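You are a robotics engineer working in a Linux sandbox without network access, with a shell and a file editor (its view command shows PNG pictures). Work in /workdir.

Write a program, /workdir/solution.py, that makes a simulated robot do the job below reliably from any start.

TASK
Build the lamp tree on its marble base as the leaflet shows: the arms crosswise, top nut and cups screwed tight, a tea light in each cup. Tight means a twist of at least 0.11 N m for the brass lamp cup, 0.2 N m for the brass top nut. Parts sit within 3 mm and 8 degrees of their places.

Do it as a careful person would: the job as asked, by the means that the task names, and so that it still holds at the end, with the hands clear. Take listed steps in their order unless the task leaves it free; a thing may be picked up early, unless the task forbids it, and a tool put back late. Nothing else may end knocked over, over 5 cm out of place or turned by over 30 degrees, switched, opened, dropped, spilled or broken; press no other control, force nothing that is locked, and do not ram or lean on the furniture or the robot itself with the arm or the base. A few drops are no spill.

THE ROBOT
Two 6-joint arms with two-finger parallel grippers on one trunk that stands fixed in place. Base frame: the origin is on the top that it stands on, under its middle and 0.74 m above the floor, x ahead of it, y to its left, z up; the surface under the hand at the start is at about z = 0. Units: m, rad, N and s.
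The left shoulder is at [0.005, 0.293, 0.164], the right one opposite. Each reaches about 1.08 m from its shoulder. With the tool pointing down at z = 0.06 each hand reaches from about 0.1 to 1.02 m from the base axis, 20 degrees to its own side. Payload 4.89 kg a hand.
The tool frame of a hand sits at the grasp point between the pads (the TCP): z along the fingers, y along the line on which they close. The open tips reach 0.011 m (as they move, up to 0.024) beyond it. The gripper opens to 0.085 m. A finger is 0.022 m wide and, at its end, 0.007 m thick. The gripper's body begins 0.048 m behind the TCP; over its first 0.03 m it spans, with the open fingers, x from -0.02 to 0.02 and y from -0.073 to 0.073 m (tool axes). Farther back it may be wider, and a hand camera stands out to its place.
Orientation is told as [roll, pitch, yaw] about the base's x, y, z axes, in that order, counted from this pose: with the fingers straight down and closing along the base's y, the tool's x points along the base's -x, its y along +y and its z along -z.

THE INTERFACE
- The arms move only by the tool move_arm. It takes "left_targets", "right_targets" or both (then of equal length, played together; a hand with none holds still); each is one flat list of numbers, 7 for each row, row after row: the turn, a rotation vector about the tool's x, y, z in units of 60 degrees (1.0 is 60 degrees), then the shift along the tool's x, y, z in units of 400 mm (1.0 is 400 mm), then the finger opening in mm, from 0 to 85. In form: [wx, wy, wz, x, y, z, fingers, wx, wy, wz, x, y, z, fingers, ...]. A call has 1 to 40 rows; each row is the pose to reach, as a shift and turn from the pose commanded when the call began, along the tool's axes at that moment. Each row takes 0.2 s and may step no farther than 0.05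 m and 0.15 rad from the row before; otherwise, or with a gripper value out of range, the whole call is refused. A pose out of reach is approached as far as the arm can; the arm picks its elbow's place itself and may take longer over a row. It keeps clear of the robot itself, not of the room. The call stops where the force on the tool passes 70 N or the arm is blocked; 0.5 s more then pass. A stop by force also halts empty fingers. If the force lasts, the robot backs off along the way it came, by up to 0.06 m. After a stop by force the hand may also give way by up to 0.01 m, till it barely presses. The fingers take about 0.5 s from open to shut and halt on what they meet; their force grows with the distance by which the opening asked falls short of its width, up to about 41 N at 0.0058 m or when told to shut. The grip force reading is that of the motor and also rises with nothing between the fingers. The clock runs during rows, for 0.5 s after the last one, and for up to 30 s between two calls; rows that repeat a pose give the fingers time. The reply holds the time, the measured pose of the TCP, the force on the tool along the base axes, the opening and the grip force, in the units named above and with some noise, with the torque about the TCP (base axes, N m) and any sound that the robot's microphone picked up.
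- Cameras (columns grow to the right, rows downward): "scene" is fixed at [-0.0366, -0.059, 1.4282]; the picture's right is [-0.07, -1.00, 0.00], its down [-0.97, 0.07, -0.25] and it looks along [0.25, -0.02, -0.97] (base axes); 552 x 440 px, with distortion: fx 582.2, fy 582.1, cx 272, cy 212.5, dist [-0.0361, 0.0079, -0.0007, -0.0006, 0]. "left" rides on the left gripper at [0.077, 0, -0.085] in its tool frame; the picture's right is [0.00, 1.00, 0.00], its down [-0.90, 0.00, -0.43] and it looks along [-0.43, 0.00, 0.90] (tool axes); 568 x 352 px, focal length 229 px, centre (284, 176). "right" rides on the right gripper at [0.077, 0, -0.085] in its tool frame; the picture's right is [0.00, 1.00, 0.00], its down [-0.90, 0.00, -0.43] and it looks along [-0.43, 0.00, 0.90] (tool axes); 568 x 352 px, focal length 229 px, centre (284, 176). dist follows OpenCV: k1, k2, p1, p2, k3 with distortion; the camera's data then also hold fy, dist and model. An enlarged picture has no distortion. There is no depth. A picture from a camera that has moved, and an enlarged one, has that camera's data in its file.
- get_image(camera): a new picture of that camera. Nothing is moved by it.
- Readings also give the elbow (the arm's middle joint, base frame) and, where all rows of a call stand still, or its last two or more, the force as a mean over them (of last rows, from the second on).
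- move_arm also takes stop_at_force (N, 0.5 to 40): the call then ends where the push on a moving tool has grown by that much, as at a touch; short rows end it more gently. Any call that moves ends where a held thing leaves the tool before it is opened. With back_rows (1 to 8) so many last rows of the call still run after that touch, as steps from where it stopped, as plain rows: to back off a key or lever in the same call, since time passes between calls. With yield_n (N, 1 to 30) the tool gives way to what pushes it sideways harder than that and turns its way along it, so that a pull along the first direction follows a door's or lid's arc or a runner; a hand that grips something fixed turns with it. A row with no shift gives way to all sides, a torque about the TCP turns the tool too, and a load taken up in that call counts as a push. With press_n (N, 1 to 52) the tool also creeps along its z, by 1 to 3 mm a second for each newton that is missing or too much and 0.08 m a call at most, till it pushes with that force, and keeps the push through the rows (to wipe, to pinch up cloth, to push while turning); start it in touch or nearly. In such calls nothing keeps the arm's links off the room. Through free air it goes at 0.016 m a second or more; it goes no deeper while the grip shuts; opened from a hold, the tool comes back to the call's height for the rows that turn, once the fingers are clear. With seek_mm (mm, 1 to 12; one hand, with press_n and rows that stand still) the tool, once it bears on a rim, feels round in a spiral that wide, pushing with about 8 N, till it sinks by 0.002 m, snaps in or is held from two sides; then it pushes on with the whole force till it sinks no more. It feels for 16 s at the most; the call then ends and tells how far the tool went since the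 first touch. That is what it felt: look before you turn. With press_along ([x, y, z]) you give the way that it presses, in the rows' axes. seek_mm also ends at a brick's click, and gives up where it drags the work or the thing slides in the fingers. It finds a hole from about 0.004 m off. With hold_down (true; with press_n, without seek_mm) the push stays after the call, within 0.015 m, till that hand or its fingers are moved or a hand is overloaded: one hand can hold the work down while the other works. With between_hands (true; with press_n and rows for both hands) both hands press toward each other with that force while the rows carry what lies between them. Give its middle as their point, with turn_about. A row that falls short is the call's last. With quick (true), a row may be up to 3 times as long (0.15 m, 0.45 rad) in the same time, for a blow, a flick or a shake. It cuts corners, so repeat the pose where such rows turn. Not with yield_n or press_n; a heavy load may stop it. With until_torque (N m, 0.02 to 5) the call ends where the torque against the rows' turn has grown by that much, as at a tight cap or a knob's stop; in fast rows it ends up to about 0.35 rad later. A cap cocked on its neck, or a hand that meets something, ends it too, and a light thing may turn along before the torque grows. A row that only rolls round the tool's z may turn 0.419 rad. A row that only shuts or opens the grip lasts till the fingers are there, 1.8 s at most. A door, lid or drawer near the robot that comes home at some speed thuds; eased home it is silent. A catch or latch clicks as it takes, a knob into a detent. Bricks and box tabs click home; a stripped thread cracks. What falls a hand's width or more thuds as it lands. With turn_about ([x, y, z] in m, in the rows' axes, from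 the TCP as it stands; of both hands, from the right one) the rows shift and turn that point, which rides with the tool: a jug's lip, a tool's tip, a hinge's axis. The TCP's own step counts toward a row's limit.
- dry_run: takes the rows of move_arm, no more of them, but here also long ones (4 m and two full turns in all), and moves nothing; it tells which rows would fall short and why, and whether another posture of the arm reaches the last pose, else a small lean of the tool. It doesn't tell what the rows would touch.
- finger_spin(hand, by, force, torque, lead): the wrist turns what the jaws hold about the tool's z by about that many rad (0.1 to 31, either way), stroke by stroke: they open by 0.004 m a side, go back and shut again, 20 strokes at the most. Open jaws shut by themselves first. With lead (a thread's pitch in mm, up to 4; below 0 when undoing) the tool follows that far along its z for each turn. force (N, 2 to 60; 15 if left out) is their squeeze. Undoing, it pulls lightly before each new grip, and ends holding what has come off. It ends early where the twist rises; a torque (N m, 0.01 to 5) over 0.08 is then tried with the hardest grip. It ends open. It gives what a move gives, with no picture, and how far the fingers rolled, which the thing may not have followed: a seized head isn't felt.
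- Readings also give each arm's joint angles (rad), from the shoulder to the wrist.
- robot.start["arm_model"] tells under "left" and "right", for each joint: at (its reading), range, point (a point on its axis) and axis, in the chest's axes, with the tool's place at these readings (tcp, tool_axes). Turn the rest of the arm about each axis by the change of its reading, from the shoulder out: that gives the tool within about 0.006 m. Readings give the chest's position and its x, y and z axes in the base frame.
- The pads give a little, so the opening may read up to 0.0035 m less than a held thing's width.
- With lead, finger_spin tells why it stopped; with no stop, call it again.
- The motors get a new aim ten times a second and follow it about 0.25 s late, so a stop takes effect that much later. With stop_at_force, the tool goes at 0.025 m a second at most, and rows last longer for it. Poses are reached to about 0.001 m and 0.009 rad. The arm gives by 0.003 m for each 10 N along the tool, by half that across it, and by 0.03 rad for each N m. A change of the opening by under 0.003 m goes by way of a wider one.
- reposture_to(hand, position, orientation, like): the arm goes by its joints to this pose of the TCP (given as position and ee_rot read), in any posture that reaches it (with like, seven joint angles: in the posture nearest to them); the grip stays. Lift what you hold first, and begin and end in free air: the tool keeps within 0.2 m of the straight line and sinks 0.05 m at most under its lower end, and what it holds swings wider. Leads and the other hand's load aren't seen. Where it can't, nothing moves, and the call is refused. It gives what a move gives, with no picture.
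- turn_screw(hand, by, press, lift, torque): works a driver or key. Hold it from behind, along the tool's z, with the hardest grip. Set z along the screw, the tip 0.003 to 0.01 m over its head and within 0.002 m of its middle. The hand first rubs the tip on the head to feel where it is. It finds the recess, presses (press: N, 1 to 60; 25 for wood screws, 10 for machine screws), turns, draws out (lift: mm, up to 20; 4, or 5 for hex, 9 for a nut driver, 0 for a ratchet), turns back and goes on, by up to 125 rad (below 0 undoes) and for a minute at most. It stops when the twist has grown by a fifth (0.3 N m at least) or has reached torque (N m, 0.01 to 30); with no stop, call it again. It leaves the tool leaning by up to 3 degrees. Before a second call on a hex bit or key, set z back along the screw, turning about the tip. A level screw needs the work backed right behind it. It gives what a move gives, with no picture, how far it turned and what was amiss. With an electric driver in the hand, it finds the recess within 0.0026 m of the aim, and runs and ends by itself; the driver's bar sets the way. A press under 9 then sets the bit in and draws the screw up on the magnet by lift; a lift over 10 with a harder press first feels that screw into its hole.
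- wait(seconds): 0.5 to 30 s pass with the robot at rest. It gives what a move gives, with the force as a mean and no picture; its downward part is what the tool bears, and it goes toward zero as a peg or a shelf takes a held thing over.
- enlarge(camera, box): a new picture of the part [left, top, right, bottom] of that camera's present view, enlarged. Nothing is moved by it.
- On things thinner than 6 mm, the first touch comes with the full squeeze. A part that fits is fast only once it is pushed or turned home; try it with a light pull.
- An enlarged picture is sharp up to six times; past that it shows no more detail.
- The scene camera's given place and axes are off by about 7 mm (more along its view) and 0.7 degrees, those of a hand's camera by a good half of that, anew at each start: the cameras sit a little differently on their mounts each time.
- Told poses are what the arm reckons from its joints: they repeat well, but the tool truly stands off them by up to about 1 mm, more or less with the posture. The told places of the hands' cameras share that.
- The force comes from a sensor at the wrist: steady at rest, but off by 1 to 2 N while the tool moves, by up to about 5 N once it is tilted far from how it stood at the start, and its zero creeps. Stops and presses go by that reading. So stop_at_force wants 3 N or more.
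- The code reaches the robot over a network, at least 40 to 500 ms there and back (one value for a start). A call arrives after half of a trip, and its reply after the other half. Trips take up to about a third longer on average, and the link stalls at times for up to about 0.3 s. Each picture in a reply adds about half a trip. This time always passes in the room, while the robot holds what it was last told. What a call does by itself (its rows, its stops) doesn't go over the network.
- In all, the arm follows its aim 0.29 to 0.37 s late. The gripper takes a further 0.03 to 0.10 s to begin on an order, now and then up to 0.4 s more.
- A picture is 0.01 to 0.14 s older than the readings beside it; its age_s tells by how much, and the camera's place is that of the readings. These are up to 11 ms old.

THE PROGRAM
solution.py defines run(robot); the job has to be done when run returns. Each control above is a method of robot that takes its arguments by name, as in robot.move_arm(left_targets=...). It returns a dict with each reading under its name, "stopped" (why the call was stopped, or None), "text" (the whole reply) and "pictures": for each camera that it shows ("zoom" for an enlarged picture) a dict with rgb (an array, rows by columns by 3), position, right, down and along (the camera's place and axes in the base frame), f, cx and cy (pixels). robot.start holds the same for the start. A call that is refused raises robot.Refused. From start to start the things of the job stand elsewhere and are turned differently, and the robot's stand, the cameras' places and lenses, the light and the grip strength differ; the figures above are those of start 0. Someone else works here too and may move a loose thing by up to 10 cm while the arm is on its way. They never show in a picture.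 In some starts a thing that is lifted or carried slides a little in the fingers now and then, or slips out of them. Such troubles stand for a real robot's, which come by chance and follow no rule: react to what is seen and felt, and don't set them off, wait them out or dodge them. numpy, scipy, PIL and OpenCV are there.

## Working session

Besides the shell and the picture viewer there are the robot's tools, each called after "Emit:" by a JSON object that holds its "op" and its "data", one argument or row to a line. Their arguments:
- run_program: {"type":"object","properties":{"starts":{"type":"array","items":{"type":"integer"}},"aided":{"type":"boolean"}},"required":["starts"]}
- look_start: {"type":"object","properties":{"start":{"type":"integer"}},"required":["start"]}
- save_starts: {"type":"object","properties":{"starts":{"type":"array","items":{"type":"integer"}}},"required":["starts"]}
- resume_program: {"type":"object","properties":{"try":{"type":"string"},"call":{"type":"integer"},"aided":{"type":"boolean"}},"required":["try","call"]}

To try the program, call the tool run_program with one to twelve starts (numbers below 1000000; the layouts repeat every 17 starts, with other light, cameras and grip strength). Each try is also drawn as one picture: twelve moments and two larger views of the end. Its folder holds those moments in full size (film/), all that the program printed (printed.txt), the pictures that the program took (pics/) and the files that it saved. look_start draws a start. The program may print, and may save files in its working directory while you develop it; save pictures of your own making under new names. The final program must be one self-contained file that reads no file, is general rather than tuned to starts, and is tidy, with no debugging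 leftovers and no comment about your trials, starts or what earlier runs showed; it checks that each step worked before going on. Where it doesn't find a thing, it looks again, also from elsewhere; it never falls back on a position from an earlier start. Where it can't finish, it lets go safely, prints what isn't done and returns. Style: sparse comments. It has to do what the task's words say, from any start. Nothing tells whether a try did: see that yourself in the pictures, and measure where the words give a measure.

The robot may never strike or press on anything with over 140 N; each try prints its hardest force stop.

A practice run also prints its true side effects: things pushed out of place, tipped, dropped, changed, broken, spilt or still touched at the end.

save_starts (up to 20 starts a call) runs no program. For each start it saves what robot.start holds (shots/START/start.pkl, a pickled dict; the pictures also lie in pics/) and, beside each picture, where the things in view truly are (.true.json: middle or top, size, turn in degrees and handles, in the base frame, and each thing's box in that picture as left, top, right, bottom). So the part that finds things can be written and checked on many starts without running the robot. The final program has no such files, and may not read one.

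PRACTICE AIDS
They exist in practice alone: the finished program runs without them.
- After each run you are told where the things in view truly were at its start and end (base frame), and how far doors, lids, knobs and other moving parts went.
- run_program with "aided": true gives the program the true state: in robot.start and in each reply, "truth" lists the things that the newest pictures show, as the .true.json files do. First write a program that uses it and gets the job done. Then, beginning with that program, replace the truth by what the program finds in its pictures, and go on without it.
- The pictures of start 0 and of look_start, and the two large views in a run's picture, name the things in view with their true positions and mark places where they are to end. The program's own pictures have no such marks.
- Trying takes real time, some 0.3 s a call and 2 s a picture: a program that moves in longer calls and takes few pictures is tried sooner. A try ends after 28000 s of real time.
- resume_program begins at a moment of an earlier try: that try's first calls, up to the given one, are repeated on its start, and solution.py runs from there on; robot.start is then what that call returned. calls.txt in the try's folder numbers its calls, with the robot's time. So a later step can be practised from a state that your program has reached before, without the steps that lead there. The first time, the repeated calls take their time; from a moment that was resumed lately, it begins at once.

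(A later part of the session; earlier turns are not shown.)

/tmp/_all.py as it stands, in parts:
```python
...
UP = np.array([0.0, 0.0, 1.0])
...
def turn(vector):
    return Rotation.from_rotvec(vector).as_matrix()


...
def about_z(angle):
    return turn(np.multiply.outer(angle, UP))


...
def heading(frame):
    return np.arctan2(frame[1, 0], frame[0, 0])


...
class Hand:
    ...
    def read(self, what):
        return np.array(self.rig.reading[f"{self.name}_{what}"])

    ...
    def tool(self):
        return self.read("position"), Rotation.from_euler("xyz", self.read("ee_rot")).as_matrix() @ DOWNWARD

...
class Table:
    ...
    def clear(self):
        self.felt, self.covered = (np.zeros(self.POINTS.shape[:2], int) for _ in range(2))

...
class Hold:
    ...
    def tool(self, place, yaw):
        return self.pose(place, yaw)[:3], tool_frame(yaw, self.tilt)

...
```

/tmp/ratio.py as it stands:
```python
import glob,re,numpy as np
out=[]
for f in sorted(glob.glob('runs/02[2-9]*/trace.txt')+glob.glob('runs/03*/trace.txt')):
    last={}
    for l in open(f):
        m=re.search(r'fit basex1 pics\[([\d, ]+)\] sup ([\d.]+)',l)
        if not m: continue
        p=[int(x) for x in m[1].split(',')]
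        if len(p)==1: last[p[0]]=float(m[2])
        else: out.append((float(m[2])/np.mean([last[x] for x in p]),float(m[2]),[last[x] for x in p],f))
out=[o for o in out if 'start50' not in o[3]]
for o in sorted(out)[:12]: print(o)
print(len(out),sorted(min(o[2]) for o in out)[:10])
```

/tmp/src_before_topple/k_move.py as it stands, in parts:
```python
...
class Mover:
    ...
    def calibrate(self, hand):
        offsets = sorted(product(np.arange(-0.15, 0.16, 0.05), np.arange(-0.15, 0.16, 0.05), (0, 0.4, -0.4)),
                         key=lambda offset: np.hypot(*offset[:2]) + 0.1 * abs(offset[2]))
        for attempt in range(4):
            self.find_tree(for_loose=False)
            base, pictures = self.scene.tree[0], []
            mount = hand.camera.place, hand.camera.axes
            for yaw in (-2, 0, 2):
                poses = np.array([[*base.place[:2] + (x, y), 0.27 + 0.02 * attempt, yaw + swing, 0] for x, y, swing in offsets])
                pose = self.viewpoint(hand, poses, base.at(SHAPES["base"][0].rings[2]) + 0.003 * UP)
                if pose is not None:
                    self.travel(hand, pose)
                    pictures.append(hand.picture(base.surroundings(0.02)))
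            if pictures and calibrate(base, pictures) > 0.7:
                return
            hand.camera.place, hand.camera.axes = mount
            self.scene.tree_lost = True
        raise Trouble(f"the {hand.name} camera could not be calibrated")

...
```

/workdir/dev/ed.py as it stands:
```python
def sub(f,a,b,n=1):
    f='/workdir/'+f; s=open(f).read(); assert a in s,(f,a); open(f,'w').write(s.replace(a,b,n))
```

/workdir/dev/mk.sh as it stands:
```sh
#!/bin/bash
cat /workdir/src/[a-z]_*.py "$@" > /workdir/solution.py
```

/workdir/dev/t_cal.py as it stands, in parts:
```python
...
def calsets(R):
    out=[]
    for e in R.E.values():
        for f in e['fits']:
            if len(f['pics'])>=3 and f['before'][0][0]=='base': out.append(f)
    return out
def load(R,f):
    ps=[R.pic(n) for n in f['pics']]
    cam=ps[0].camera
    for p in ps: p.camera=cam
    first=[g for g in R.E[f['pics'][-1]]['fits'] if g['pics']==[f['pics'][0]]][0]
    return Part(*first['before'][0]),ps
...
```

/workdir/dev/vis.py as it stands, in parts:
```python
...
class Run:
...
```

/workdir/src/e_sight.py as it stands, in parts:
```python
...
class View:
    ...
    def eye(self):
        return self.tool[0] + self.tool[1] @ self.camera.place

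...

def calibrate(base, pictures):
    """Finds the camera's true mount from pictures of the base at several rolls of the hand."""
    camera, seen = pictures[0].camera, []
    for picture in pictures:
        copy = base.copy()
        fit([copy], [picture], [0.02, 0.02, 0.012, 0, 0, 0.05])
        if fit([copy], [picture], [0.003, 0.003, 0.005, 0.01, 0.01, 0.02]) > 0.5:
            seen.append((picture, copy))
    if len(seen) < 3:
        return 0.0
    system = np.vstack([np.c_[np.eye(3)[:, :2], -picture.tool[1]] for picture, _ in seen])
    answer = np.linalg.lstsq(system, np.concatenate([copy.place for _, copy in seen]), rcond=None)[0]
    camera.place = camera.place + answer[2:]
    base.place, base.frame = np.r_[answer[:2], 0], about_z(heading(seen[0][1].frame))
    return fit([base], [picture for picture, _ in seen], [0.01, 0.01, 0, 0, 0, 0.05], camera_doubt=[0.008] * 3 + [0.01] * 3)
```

```bash
cd /workdir && cat src/l_handle.py src/m_build.py src/z_run.py
```

```text
# ---------------------------------------------------------------- picking up and putting down

HOVER, PICK_PLAY, RELEASE_PLAY = 0.06, 0.016, 0.009
TIGHT, ROOMY = 0.003, 0.012
SIDE_GIVE = 0.00015  # metres for each newton
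Approach = namedtuple("Approach", "room yaw swing")


class Handler(Mover):
    def __init__(self, robot):
        super().__init__(robot)
        self.dead_ends = set()

    def room_above(self, hand, hold, place, yaws, play, parts, rise=HOVER):
        """For each yaw, the least clearance on the way straight down to the place."""
        heights = np.linspace(0, rise, int(rise / 0.035) + 2)
        poses = np.vstack([hold.poses(place + height * UP, yaws) for height in heights])
        return self.space(hand, hand_balls(WIDTH[hold.kind] + play), parts).slack(poses).reshape(len(heights), -1).min(0)

    @staticmethod
    def best_yaw(hand, yaws, rooms, swing=0.0):
        best = np.argmax(np.minimum(rooms, ROOMY) + 0.02 * np.minimum(rooms, 0.03) - 0.0003 * abs(wrap(yaws - hand.pose[3])))
        return Approach(min(rooms[best], ROOMY), yaws[best], swing)

    def pick_approach(self, hand, part, hold, rises=(CRUISE, HOVER), tree=None):
        """The best yaw for taking a part, with the way above it free for the first of the rises that allows one."""
        yaws = hold.yaws(part)
        if (hand, hold.tilt, part) in self.dead_ends or abs(abs(hold.lean) - part.lean) > 0.3:
            return Approach(-1, yaws[0], 0.0)
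        others = [other for other in (tree or self.scene.tree) + self.scene.loose if other is not part]
        for rise in rises:
            approach = self.best_yaw(hand, yaws, self.room_above(hand, hold, part.place, yaws, PICK_PLAY, others, rise))
            if approach.room > TIGHT:
                break
        return approach

    def come_over(self, hand, part, hold):
        """Returns the yaw at which the hand then hovers, or None if the part isn't where it can be taken so."""
        scene, yaw = self.scene, self.pick_approach(hand, part, hold).yaw
        self.travel(hand, self.raised(hand, hold.pose(part.place + HOVER * UP, yaw)))
        scene.look(hand)
        for _ in range(3):
            approach, expected = self.pick_approach(hand, part, hold), part.place
            if part not in scene.loose or scene.tree_lost or approach.room <= TIGHT:
                break
            self.travel(hand, hold.pose(expected + HOVER * UP, approach.yaw))
            if scene.refine(hand, part) and np.linalg.norm(part.place - expected) < 0.004:
                return nearest_angle(hold.yaws(part), approach.yaw)
        return None

    def pick(self, hand, part, hold):
        """Returns False if the part turns out not to lie where it can be taken so."""
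        hand.grip(WIDTH[part.kind] + PICK_PLAY)
        try:
            yaw = self.come_over(hand, part, hold)
            if yaw is None:
                return False
            held = Part.resting(part.kind, part.middle, tipped(yaw, hold.lean))
            hand.descend(*hold.tool(held.place, yaw))
        except NoWay:
            self.dead_ends.add((hand, hold.tilt, part))
            self.lift_out(hand)
            return False
        self.scene.forget(part)
        hand.grip(0.0)
        if not hand.grips(part.kind):
            raise Trouble(f"the fingers missed the {part.kind}")
        hand.load = Load(held, hold.turned, hand.tool)
        pose = hand.pose
        hand.shift(max(self.raised(hand, pose, pose[2] + HOVER)[2] - pose[2], 0.01) * UP)
        return True

    def inspect(self, hand):
        """Measures how the load sits in the fingers; returns whether the picture shows that clearly."""
        load = hand.load
        part, frame = load.part(hand.tool), hand.tool[1]
        zoom = hand.picture(part.surroundings(0.008))
        zoom.held, trials = [], []
        slides = [(0.0015, 0.02, 0.006), (0.005, 0.1, 0.006), (0.012, 0.3, 0.006)]
        for shift, nod, lean in slides + [(0.005, 0.1, 0.12)] * (load.kind not in BAR_REACH):
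            trial = part.copy()
            doubt = [shift, 0.0015, shift, lean, nod, lean]
            support = fit([trial], [zoom], doubt, axes=frame, pivot=part.at(load.hold.touch))
            trials.append((support - 10 * np.linalg.norm(trial.place - part.place) - 0.4 * lean, support, trial))
        _, support, part = max(trials, key=lambda trial: trial[0])
        if support > 0.5:
            load.note(part, hand.tool)
        return support > 0.5

    def lower(self, hand, height, depth=0.0, beyond=0.007):
        """Lets the load down toward that height, or a little beyond, giving way to what guides it over the given depth.

        Returns how far above that height it comes to rest.
        """
        unloaded, jams = hand.force(), 0
        gap = hand.load.part(hand.tool).place[2] - height
        while jams < 4:
            if 0.012 < gap < depth - 0.016:
                way, step = min(gap - 0.006, 0.05), 0.004
            else:
                way, step = np.clip(gap + 0.003, 0.003, 0.022), 0.001
            stopped = hand.shift(-way * UP, step=step, stop_at_force=4 + jams)
            push = hand.force() - unloaded
            before, gap = gap, hand.load.part(hand.tool).place[2] - height
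            if gap < 0.0018 and (stopped or push[2] > 2):
                break
            if gap < -beyond:
                raise Trouble(f"the {hand.load.kind} found nothing to rest on")
            jams += bool(stopped) or gap > before - way / 2
            if stopped or np.linalg.norm(push[:2]) > 1:
                hand.shift(SIDE_GIVE * np.r_[push[:2], 2 * max(push[2], 0)])
        return gap

    def let_go(self, hand, kind, rise):
        hand.load = None
        hand.grip(WIDTH[kind] + RELEASE_PLAY)
        hand.shift(rise * UP)

    def free_spot(self, hand, hold, takers):
        """A place and yaw at which the hand can set a part down so that one of the takers can go on with it."""
        table, parts = self.scene.table, self.scene.finished_tree() + self.scene.loose
        prisms = np.array(table.prisms + [prism for part in parts for prism in part.prisms()])
        prisms[:, 6] = 0
        places = table.POINTS[24::5, ::5].reshape(-1, 3)
        places = places[table.bare(places, 0.035)]
        gaps = gap_to_prisms(places, prisms)
        cost = np.linalg.norm(places[:, :2] - hand.pose[:2], axis=1) - 4 * np.minimum(gaps, 0.07) + 2 * np.maximum(0.3 - places[:, 0], 0)
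        outline = tipped(ALL_YAWS, hold.lean) @ Part(hold.kind, np.zeros(3)).balls()[:, :3].T * [[1], [1], [0]]
        then = next(righting_holds(hold.kind, hold.lean)) if hold.lean else FITTING_HOLD[hold.kind]
        order = np.argsort(cost)
        for place in places[np.r_[order[:150:3], order[150::9]]] + hold.level * UP:
            points = (place + outline.transpose(0, 2, 1)).reshape(-1, 3)
            free = table.bare(points, 0.024) & (gap_to_prisms(points, prisms) > 0.035)
            rooms = np.where(free.reshape(len(ALL_YAWS), -1).all(1), 1.0, -1.0)
            if rooms.max() > 0:
                rooms = np.minimum(rooms, self.room_above(hand, hold, place, ALL_YAWS, RELEASE_PLAY, parts, CRUISE))
            if rooms.max() > 0.01 and takers:
                again = np.max([self.room_above(taker, then, place, ALL_YAWS, PICK_PLAY, parts, CRUISE) for taker in takers], 0)
                if hold.kind in BAR_REACH:
                    again = np.maximum(again, np.roll(again, len(again) // 2))
                rooms = np.minimum(rooms, again if hold.kind in BAR_REACH or hold.lean else again.max())
            if rooms.max() > 0.01:
                return place, self.best_yaw(hand, ALL_YAWS, rooms).yaw
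        return None

    def set_down(self, hand, takers=()):
        load, checked = hand.load, None
        for _ in range(4):
            spot = self.free_spot(hand, load.hold, takers) or self.free_spot(hand, load.hold, ())
            if spot is None:
                raise Trouble(f"there is no free place for the {load.kind}")
            if checked is not None and np.linalg.norm(spot[0] - checked) < 0.06:
                break
            self.travel(hand, self.raised(hand, load.hold.pose(spot[0] + HOVER * UP, spot[1])))
            self.scene.look(hand)
            checked = spot[0]
        place, yaw = spot
        self.travel(hand, load.hold.pose(place + HOVER * UP, yaw))
        self.inspect(hand)
        hand.descend(*load.tool_for(place + 0.015 * UP, yaw))
        self.lower(hand, place[2], beyond=0.03)
        self.let_go(hand, load.kind, HOVER)
        if load.hold.lean:
            self.scene.last_seen[load.kind] = place
            self.lift_out(hand)
            self.scene.look(hand)
        else:
            self.scene.loose.append(Part(load.kind, place, about_z(yaw)))

    def bring_nearer(self, parts, takers):
        """Moves one of some like parts on toward where a taker can pick it up for fitting; False if no hand can."""
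        options = [(rank, hold, part) for part in parts for rank, hold in enumerate(shifting_holds(part))]
        options.sort(key=lambda option: option[0])
        for (rise, least), (_, hold, part), hand in product(((CRUISE, 0.008), (HOVER, TIGHT)), options, self.hands):
            wanted = self.hands if hold.turned.lean else takers
            if self.pick_approach(hand, part, hold, [rise]).room > least and self.free_spot(hand, hold.turned, wanted):
                if self.pick(hand, part, hold):
                    self.set_down(hand, wanted)
                return True
        return False

    def rescue(self):
        """Brings nearer the parts that the finished tree would put out of reach."""
        def within_reach(part, tree):
            return any(self.pick_approach(hand, part, hold, [HOVER], tree).room > TIGHT
                       for hold, hand in product(shifting_holds(part), self.hands))

        for _ in range(len(self.scene.loose)):
            stranded = (part for part in list(self.scene.loose) if not within_reach(part, self.scene.finished_tree()))
            if not any(self.bring_nearer([part], self.hands) for part in stranded):
                return


# ---------------------------------------------------------------- the job

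LOOSE, SNUG = 0.09, 0.12  # N m


class Builder(Handler):
    def __init__(self, robot):
        super().__init__(robot)
        self.done = []

    def around(self, seat, tree=None):
        """What the hand has to keep clear of at a seat: all but the part and the one it rests on."""
        beneath = seat.place - 0.004 * UP
        return [part for part in (tree or self.scene.tree) + self.scene.loose
                if part is not seat.part and (part.kind == "base" or gap_to_prisms(beneath, np.array(part.prisms())) > 0)]

    def seat_approach(self, hand, seat, tree=None):
        """The best yaw for fitting a part; for a thread also how far the hand can swing round it."""
        rooms = self.room_above(hand, FITTING_HOLD[seat.kind], seat.place, seat.yaws, RELEASE_PLAY, self.around(seat, tree), seat.clear)
        for steps in (18, 15, 12, 10, 8, 6, 4, 2) if seat.kind in THREAD else (0,):
            swing = 2 * steps * (ALL_YAWS[1] - ALL_YAWS[0])
            approach = self.best_yaw(hand, seat.yaws, ndimage.minimum_filter1d(rooms, 2 * steps + 1, mode="wrap"), swing)
            if approach.room > 0.007:
                break
        return approach

    def fitters(self, seat):
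        """The hands that get at the seat, with their approaches."""
        self.find_tree()
        approaches = {hand: self.seat_approach(hand, seat) for hand in self.hands}
        approaches = {hand: approach for hand, approach in approaches.items() if approach.room > TIGHT}
        if not approaches:
            raise Trouble(f"no hand can reach the place of the {seat.kind}")
        return approaches

    def fetch(self, seat):
        """Picks up a part for the seat with a hand that can fit it there; returns that hand."""
        scene, hold = self.scene, FITTING_HOLD[seat.kind]

        def best_choice(rise):
            choices = []
            for (hand, at_seat), part in product(fitters.items(), scene.lying(seat.kind)):
                room = self.pick_approach(hand, part, hold, [rise]).room
                merit = room + at_seat.room + 0.001 * at_seat.swing - 0.003 * np.linalg.norm(hand.pose[:3] - part.place)
                if room > TIGHT:
                    choices.append((merit, hand, part))
            return max(choices, key=lambda choice: choice[0])[1:] if choices else None

        for _ in range(8):
            if not self.search(lambda: scene.lying(seat.kind), scene.last_seen.get(seat.kind)):
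                raise Trouble(f"no {seat.kind} was found")
            fitters = self.fitters(seat)
            choice = best_choice(CRUISE)
            if choice is None and self.bring_nearer(scene.lying(seat.kind), list(fitters)):
                continue
            choice = choice or best_choice(HOVER)
            if choice is None:
                raise Trouble(f"no hand can get at the {seat.kind}")
            if self.pick(*choice, hold):
                return choice[0]
        raise Trouble(f"the {seat.kind} could not be picked up")

    def top_view(self, hand, yaw, tilt):
        """A pose over the tree from which the camera sees the marble slab."""
        base = self.scene.tree[0]
        offsets = sorted(product((0, 0.05, -0.05, 0.1, -0.1, 0.15, -0.15), repeat=2), key=np.linalg.norm)
        outline = [[x, y, SLAB_TOP] for x, y in product(np.linspace(-SLAB_HALF, SLAB_HALF, 5), repeat=2) if max(abs(x), abs(y)) > 0.05]
        for lean, swing in product((tilt, -0.3), (0, 0.5, -0.5, 1, -1, 1.7, -1.7, 2.5, -2.5)):
            poses = np.array([[*base.place[:2] + offset, CRUISE + 0.01, yaw + swing, lean] for offset in offsets])
            pose = self.viewpoint(hand, poses, base.at(outline), self.scene.tree[1:])
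            if pose is not None:
                return pose
        raise Trouble("the marble base can't be seen")

    def side_views(self, hand, seat, yaw):
        """Up to two poses beside the one for fitting, from which the camera sees the guide's top past the load."""
        offsets = sorted(product((0.02, 0.04, 0, -0.02, -0.04, 0.06), (0.04, 0.025, 0.055, 0.07, 0), (0.03, 0.06, 0.1)),
                         key=lambda offset: abs(offset[1] - 0.04) + offset[2] + 0.4 * abs(offset[0] - 0.02))
        points = seat.ring(0.024 if seat.guide.kind == "cup" else 0.012)
        covers, views = [part for part in self.scene.tree if part is not seat.guide], []
        for swing, side in product((0, 0.4, -0.4, 0.9, -0.9), (MIRROR, 1)):
            places = seat.entry + (side * np.array(offsets)) @ about_z(yaw + swing).T
            poses = np.array([FITTING_HOLD[seat.kind].pose(place, yaw + swing) for place in places])
            pose = self.viewpoint(hand, poses, points, covers)
            if pose is not None and all(np.linalg.norm(hand.view(pose).eye - hand.view(view).eye) > 0.035 for view in views):
                views.append(pose)
            if len(views) == 2:
                break
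        return views

    def come_over_tree(self, hand, seat):
        """Sees from above where the tree stands now; returns the approach, or None if this hand can't get to the seat."""
        scene = self.scene
        for _ in range(5):
            approach, expected = self.fitters(seat).get(hand), seat.place
            if approach is None:
                return None
            self.travel(hand, self.top_view(hand, approach.yaw, FITTING_HOLD[seat.kind].tilt))
            picture = scene.look(hand)
            if not scene.tree_lost and np.linalg.norm(seat.place - expected) < 0.005:
                fit_tree(scene.tree, picture, 0.007)
                return approach
        raise Trouble("the tree can't be made out")

    def aim(self, hand, seat):
        """Measures the seat's guide from two sides; returns the approach, or None if this hand can't get there."""
        scene, guide = self.scene, seat.guide
        for _ in range(3):
            approach, zooms = self.come_over_tree(hand, seat), []
            if approach is None:
                return None
            for pose in self.side_views(hand, seat, approach.yaw):
                self.travel(hand, pose)
                zooms.append(hand.picture(seat.ring(0.034)))
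            if not zooms:
                return None
            level, covers = guide.place[2], [part for part in scene.tree if part is not guide]
            doubt = [0.004, 0.004, 0.001 * (len(zooms) > 1), 0, 0, 0.03 if guide.kind in BAR_REACH else 0.003]
            support = fit([guide], zooms, doubt, covers, pivot=seat.entry)
            guide.place[2] = level
            if support > 0.45:
                return approach._replace(yaw=nearest_angle(seat.yaws, approach.yaw))
            scene.tree_lost = True
        raise Trouble(f"the place of the {seat.kind} was not found")

    def put(self, hand, seat):
        """Brings the load onto its seat and lets go of it; returns False if it has to be taken anew for that."""
        approach, load = self.aim(hand, seat), hand.load
        if approach is None:
            return False
        self.travel(hand, load.hold.pose(seat.entry + 0.028 * UP, approach.yaw))
        if not self.inspect(hand):
            return False
        place, frame = load.tool_for(seat.entry + 0.004 * UP, approach.yaw)
        way = place - np.outer(np.linspace(0, seat.depth + 0.004, 8), UP)
        space = self.space(hand, hand_balls(WIDTH[seat.kind] + RELEASE_PLAY), self.around(seat))
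        if space.slack_at(way, np.tile(frame, (len(way), 1, 1))).min() < 0:
            return False
        seat.tried, depth = True, seat.depth - seat.standing_out
        hand.descend(place, frame)
        if self.lower(hand, seat.height + seat.standing_out, depth) > min(0.005, 0.6 * depth):
            raise Trouble(f"the {seat.kind} jammed on its way down")
        if seat.kind in THREAD:
            hand.twist(approach.swing / 2, seat.place, THREAD[seat.kind].pitch, until_torque=SNUG)
        self.let_go(hand, seat.kind, seat.clear)
        return True

    def seated(self, hand, seat):
        """The part as the camera shows it on its seat, or None."""
        part = seat.stand_in()
        part.place[2] += seat.standing_out / 2
        zoom = hand.picture(part.surroundings(0.012))
        play = 0.004 if seat.part else 0.002
        doubt = [play, play, 0.004 + seat.standing_out / 2, 0, 0, 0.05 * (seat.kind in BAR_REACH)]
        support = fit([part], [zoom], doubt, [other for other in self.scene.tree if other is not seat.part])
        return part if support > 0.5 and filling(zoom, part, zoom.hidden()) > 0.45 else None

    def look_at_seat(self, seat):
        """Looks from two heights whether the part is on its seat; returns a hand that then hovers there, and the part."""
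        fitters = self.fitters(seat)
        hand = max(fitters, key=lambda hand: fitters[hand].swing - np.linalg.norm(hand.pose[:3] - seat.place))
        hand.grip(WIDTH[seat.kind] + RELEASE_PLAY)
        approach = self.come_over_tree(hand, seat)
        if approach is None:
            raise Trouble(f"the place of the {seat.kind} is out of reach")
        pose = FITTING_HOLD[seat.kind].pose(seat.place + seat.clear * UP, approach.yaw)
        for view in (self.raised(hand, pose, pose[2] + 0.04), pose):
            self.travel(hand, view)
            part = self.seated(hand, seat)
            if part:
                break
        return hand, part

    def mount(self, seat, anew):
        """Gets a part onto its seat; returns the hand, which then hovers over it. With anew, a held part is first set down."""
        for hand in self.hands:
            seat.tried &= not hand.load
            if hand.load and (anew or hand.load.hold is not FITTING_HOLD[seat.kind]):
                self.set_down(hand, self.hands)
        hand, part = next((hand for hand in self.hands if hand.load), None), None
        if hand is None and seat.tried:
            hand, part = self.look_at_seat(seat)
            seat.tried = part is not None
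        for _ in range(4):
            if part:
                break
            if hand is None or not hand.load:
                self.rescue()
                hand = self.fetch(seat)
            if not self.put(hand, seat):
                self.set_down(hand, list(self.fitters(seat)))
            elif (part := self.seated(hand, seat)) is None:
                break
        if part is None:
            raise Trouble(f"the {seat.kind} is not in its place")
        part.place[2] = seat.height
        seat.part = part
        self.scene.tree.append(part)
        return hand

    @staticmethod
    def tighten(hand, seat, end, felt):
        """Turns on in small steps with the hardest grip, adding each twist to felt.

        Returns the twist reached once that is ample or the fingers keep slipping round the part, else None.
        """
        thread, unloaded = THREAD[seat.kind], hand.torque()
        short, long = round(0.6 / thread.step), round(2 / thread.step)
        hand.grip(0.0)
        while hand.rolled + thread.step < end:
            if hand.twist(thread.step, seat.place):
                raise Trouble(f"the hand was stopped at the {seat.kind}")
            felt.append(hand.read("ft_torque")[2] - unloaded)
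            if felt[-1] > thread.ample and hand.torque() - unloaded > thread.ample:
                return thread.ample
            if len(felt) > short + long and np.median(felt[-long:]) > LOOSE:
                return np.percentile(felt[-long:], 92)
            if len(felt) > short and max(felt[-short:]) < LOOSE:
                felt.clear()
                break
        return None

    def fasten(self, hand, seat):
        """Turns the part down its thread, stroke by stroke, until it is tight."""
        thread, hold, width = THREAD[seat.kind], FITTING_HOLD[seat.kind], WIDTH[seat.kind]
        approach = self.seat_approach(hand, seat)
        yaw = approach.yaw + approach.swing / 2
        self.travel(hand, hold.pose(seat.place + seat.clear * UP, yaw))
        hand.descend(*hold.tool(seat.place, yaw))
        first, left = hand.rolled, 2 * np.pi * thread.length / thread.pitch

        def wind_back():
            hand.grip(width + RELEASE_PLAY)
            hand.roll(first - hand.rolled)
            hand.align(*hold.tool(seat.place, yaw))

        snug, felt, twist = False, [], None
        while left > -25:
            if snug or felt:
                snug, twist = False, self.tighten(hand, seat, first + approach.swing, felt)
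                if twist:
                    break
            else:
                hand.grip(width - 0.0035)
                if not hand.grips(seat.kind) or hand.read("grasp_force") < 5:
                    raise Trouble(f"the {seat.kind} is not between the fingers")
                snug = hand.twist(approach.swing, seat.place, thread.pitch, until_torque=SNUG) or left < 0
            left -= max(hand.rolled - first, 0.2)
            wind_back()
        if not twist or twist < 0.8 * thread.needed:
            raise Trouble(f"the {seat.kind} does not get tight")
        # Slipping briskly over a part's facets gives it about a third more twist than slipping slowly.
        for _ in range(int(np.ceil(np.interp(twist / thread.needed, [0.9, 1.4], [18, 0]) / approach.swing))):
            wind_back()
            hand.grip(0.0)
            hand.roll(approach.swing, step=0.28)
        self.let_go(hand, seat.kind, seat.clear)
        part = self.seated(hand, seat)
        if part is None or part.place[2] > seat.height + 0.003:
            raise Trouble(f"the {seat.kind} is tight but not down on its seat")

    def get_clear(self):
        """After a mishap: lifts the hands straight out of where they are."""
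        self.scene.upset = True
        for hand in sorted(self.hands, key=lambda hand: hand.pose[2]):
            if hand.load and not hand.grips(hand.load.kind):
                self.scene.last_seen[hand.load.kind] = hand.load.part(hand.tool).place * [1, 1, 0]
                hand.load = None
            if not hand.load and hand.asked < min(hand.width + 0.002, WIDE_OPEN):
                hand.grip(min(hand.width + RELEASE_PLAY, WIDE_OPEN))
            self.lift_out(hand)

    def persist(self, step, tries=7):
        """Does a step, going at it again after each mishap; the step is told how many there were."""
        for mishaps in range(tries):
            try:
                if mishaps:
                    self.get_clear()
                return step(mishaps)
            except Trouble as trouble:
                if mishaps == tries - 1:
                    raise
                print(f"{trouble}; trying again")

    def install(self, seat):
        def step(mishaps):
            if seat.part and not (found := self.look_at_seat(seat))[1]:
                self.scene.tree.remove(seat.part)
                seat.part, seat.tried = None, False
            hand = found[0] if seat.part else self.mount(seat, anew=mishaps % 2 == 0)
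            if seat.kind in THREAD:
                self.fasten(hand, seat)

        self.persist(step)
        self.done.append(seat.kind)
        return seat.part

    def best_quarter(self):
        """Which way the long arm should point so that the hands get at both arms and all four studs."""
        merits = []
        for quarter in (0, 1):
            tree, approaches = list(self.scene.tree), []
            for seat in planned_seats(tree[0], quarter)[1:9]:
                approaches.append([self.seat_approach(hand, seat, tree) for hand in self.hands])
                tree.append(seat.stand_in())
            rooms = [max(min(approach.room, 0.006) for approach in pair) for pair in approaches]
            swings = [max(approach.swing * (approach.room > TIGHT) for approach in pair) for pair in approaches[4:]]
            merits.append((min(rooms), min(swings), sum(swings)))
        return int(merits[1] > merits[0])

    def build(self):
        scene = self.scene
        self.persist(lambda mishaps: self.survey(), tries=3)
        for kind in POST_LEVELS:
            if kind == "long arm":
                scene.quarter = self.best_quarter()
            self.install(on_post(kind, scene.tree[0], scene.quarter))
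        arms = [part for part in scene.tree if part.kind in BAR_REACH]
        cups = [self.install(on_stud(arm, side)) for arm, side in product(arms, (-1, 1))]
        for cup in cups:
            self.install(in_cup(cup))

    def withdraw(self):
        """Sets down what is still held and takes both hands up to rest."""
        self.get_clear()
        for hand in sorted(self.hands, key=lambda hand: hand.load is None):
            if hand.load:
                self.set_down(hand)
            self.rest(hand)


def run(robot):
    builder = Builder(robot)
    try:
        builder.build()
        print("The lamp tree is finished.")
    except Trouble as trouble:
        lacking = [f"{count - builder.done.count(kind)} x {kind}" for kind, count in COUNT.items() if builder.done.count(kind) < count]
        print(f"Giving up: {trouble}. Not done: {', '.join(lacking)}.")
    try:
        builder.persist(lambda mishaps: builder.withdraw(), tries=3)
    except Trouble as trouble:
        print(f"The hands are not clear: {trouble}.")
```

```bash
cd /workdir && sed -i 's/        else: out.append/        elif len(p)==3: out.append/' /tmp/ratio.py && python /tmp/ratio.py
```

```text
(np.float64(0.9033457249070633), 0.81, [0.94, 0.86, 0.89], 'runs/035_start52/trace.txt')
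(np.float64(0.9047619047619048), 0.76, [0.89, 0.83, 0.8], 'runs/023_start22/trace.txt')
(np.float64(0.948529411764706), 0.86, [0.94, 0.9, 0.88], 'runs/023_start22/trace.txt')
(np.float64(0.9486166007905139), 0.8, [0.86, 0.77, 0.9], 'runs/023_start21/trace.txt')
(np.float64(0.949640287769784), 0.88, [0.95, 0.88, 0.95], 'runs/026_start3/trace.txt')
(np.float64(0.9529411764705883), 0.81, [0.8, 0.87, 0.88], 'runs/026_start3/trace.txt')
(np.float64(0.9551020408163264), 0.78, [0.76, 0.82, 0.87], 'runs/035_start51/trace.txt')
(np.float64(0.9618320610687022), 0.84, [0.92, 0.91, 0.79], 'runs/035_start55/trace.txt')
(np.float64(0.9626865671641792), 0.86, [0.88, 0.86, 0.94], 'runs/034_start43/trace.txt')
(np.float64(0.963855421686747), 0.8, [0.74, 0.9, 0.85], 'runs/023_start21/trace.txt')
(np.float64(0.9647058823529412), 0.82, [0.83, 0.91, 0.81], 'runs/022_start4/trace.txt')
(np.float64(0.9659090909090908), 0.85, [0.92, 0.85, 0.87], 'runs/025_start5/trace.txt')
88 [0.63, 0.69, 0.71, 0.72, 0.72, 0.73, 0.73, 0.74, 0.75, 0.75]
```

```bash
cd /workdir && python - <<'EOF'
exec(open('dev/ed.py').read())
s=open('src/e_sight.py').read()
i=s.index('def calibrate(base, pictures):')
s=s[:i]+'''def calibrate(base, pictures):
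    """Finds the camera's true mount from pictures of the base at several rolls of the hand.

    Returns whether one mount suits them all about as well as a fit to each alone.
    """
    camera, seen, supports = pictures[0].camera, [], []
    for picture in pictures:
        copy = base.copy()
        fit([copy], [picture], [0.02, 0.02, 0.012, 0, 0, 0.05])
        support = fit([copy], [picture], [0.003, 0.003, 0.005, 0.03, 0.03, 0.02])
        if support > 0.5:
            seen.append((picture, copy))
            supports.append(support)
    if len(seen) < 3:
        return False
    spin = np.median([picture.tool[1].T @ np.cross(copy.frame[:, 2], UP) for picture, copy in seen], 0)
    places = [picture.eye + turn(picture.tool[1] @ spin) @ (copy.place - picture.eye) for picture, copy in seen]
    system = np.vstack([np.c_[np.eye(3)[:, :2], -picture.tool[1]] for picture, _ in seen])
    answer = np.linalg.lstsq(system, np.concatenate(places), rcond=None)[0]
    camera.place, camera.axes = camera.place + answer[2:], turn(spin) @ camera.axes
    base.place, base.frame = np.r_[answer[:2], 0], about_z(heading(seen[0][1].frame))
    support = fit([base], [picture for picture, _ in seen], [0.01, 0.01, 0, 0, 0, 0.05], camera_doubt=[0.008] * 3 + [0.01] * 3)
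    return support > 0.88 * np.mean(supports)
'''
open('src/e_sight.py','w').write(s)
sub('src/k_move.py','if pictures and calibrate(base, pictures) > 0.7:','if pictures and calibrate(base, pictures):')
EOF
cat > /tmp/t3.py <<'EOF'
__name__='x'
exec(open('/workdir/dev/t_cal.py').read())
_fit=fit; log=[]
def fit(*a,**k):
    r=_fit(*a,**k); log.append(r); return r
for p in sorted(glob.glob('runs/02[2-9]*/log.pkl')+glob.glob('runs/03*/log.pkl')):
    name=p.split('/')[1]
    try: R=Run(name)
    except Exception as e: print(name,e); continue
    row=[]
    for f in calsets(R)[:5]:
        base,ps=load(R,f); log.clear(); ok=calibrate(base,ps)
        row.append(f"{'ok' if ok else 'NO'} {log[-1]:.2f}/{np.mean(log[1:6:2]):.2f}")
    print(name,*row,sep='  ')
EOF
time python /tmp/t3.py; cat dev/mockall.sh; grep -n calib dev/*.py | grep -v t_cal | cut -c1-150
```

```text
022_start0  ok 0.83/0.83  ok 0.83/0.84
022_start1  ok 0.87/0.90  ok 0.89/0.90
022_start12  ok 0.89/0.90  ok 0.88/0.88
022_start2  ok 0.85/0.85  ok 0.88/0.89
022_start4  ok 0.82/0.86  ok 0.88/0.87
022_start7  ok 0.84/0.85  ok 0.81/0.82
023_start20  ok 0.92/0.92  ok 0.82/0.82
023_start21  ok 0.80/0.83  ok 0.80/0.84
023_start22  ok 0.89/0.91  ok 0.82/0.85
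023_start23  ok 0.88/0.88  ok 0.87/0.89
023_start25  ok 0.89/0.90  ok 0.90/0.90
023_start26  ok 0.85/0.85  ok 0.80/0.80
023_start27  ok 0.93/0.93  ok 0.88/0.89
023_start28  ok 0.86/0.86  ok 0.88/0.91
023_start30  ok 0.93/0.94  ok 0.87/0.88
023_start31  ok 0.91/0.92  ok 0.85/0.85
023_start32  ok 0.86/0.87  ok 0.90/0.90
023_start33  ok 0.83/0.83  ok 0.84/0.85
025_start0  ok 0.82/0.81  ok 0.82/0.82
025_start5  ok 0.88/0.88  ok 0.84/0.89
025_start8  ok 0.90/0.90  ok 0.91/0.91
026_start0  ok 0.80/0.80  ok 0.82/0.82
026_start13  ok 0.87/0.89  ok 0.88/0.90
026_start3  ok 0.88/0.92  ok 0.81/0.84
026_start5  ok 0.89/0.90  ok 0.86/0.88
026_start6  ok 0.88/0.89  ok 0.88/0.89
026_start9  ok 0.83/0.85  ok 0.80/0.83
028_start34  ok 0.85/0.84  ok 0.86/0.87
028_start43  ok 0.81/0.80  ok 0.88/0.91
034_start25  ok 0.88/0.90  ok 0.91/0.91
034_start30  ok 0.95/0.95  ok 0.86/0.87
034_start34  ok 0.85/0.85  ok 0.86/0.87
034_start43  ok 0.79/0.80  ok 0.87/0.89
035_start46  ok 0.87/0.89  ok 0.90/0.92
035_start47  ok 0.91/0.91  ok 0.91/0.90
035_start48  ok 0.83/0.85  ok 0.87/0.89
035_start49  ok 0.87/0.89  ok 0.86/0.86
035_start50  ok 0.85/0.87  ok 0.88/0.89  ok 0.87/0.88  ok 0.86/0.88  ok 0.87/0.90
035_start51  ok 0.90/0.90  ok 0.78/0.82
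035_start52  ok 0.83/0.90  ok 0.87/0.89
035_start53  ok 0.89/0.90  ok 0.85/0.86
035_start54  ok 0.88/0.90  ok 0.90/0.91
035_start55  ok 0.84/0.87  ok 0.89/0.88
035_start56  ok 0.89/0.88  ok 0.88/0.88
035_start57  ok 0.71/0.71  ok 0.84/0.82
#!/bin/bash
# usage: mockall.sh [seed]
s=${1:+:$1}; cd /workdir; export OMP_NUM_THREADS=1 OPENBLAS_NUM_THREADS=1
(python dev/mock.py 0$s 1$s 2$s 3$s 4$s 5$s 6$s 7$s 8$s > /tmp/m1.txt 2>&1 &  python dev/mock.py 9$s 10$s 11$s 12$s 13$s 14$s 15$s 16$s > /tmp/m2.txt 2>&1; wait); cat /tmp/m1.txt /tmp/m2.txt
dev/e6.py:46:            if ok: rig.wait(0.5); snap(h,'calib',base.at([0,0,0.05]),0.11)
dev/e6.py:47:            else: print('no calib',h,y)
dev/e7.py:45:            if travel(h,[base.place[0]+dx,base.place[1]+dy_,z,y,t]): rig.wait(0.5); snap(h,'calib',base.at([0,0,0.06]),0.11)
dev/r2.py:1:for n in ('calibrate','search'): trace(Mover,n)
dev/shape.py:8:        base=copy.deepcopy([p for p in T if p.kind=='base'][0]); C=[p for p in P if p.tag=='calib' and p.hand==h and p.zoom]
dev/shape.py:9:        calibrate(base,C); obs+=[(base,p) for p in C]
dev/t10.py:8:        base=copy.deepcopy([p for p in T if p.kind=='base'][0]); C=[p for p in P if p.tag=='calib' and p.hand==h and p.zoom]
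dev/t10.py:9:        if len(C)>2: print(s,h,round(calibrate(base,C),2),((cams[h].place-cams[h].nom[0])*1000).round(1),cams[h].felt)
dev/t9.py:9:        C=[p for p in P if p.tag=='calib' and p.hand==h and p.zoom]
dev/t9.py:11:        t=time.time(); a=calibrate(base,C); c=cams[h]
real	0m51.430s
user	0m49.759s
sys	0m1.100s
```

```bash
cd /workdir && dev/mk.sh dev/dbg.py dev/r2.py && python -c "import ast;ast.parse(open('solution.py').read())" && df -h /workdir | tail -1
```

```text
/dev/vda        252G  7.0G   75G   9% /
```

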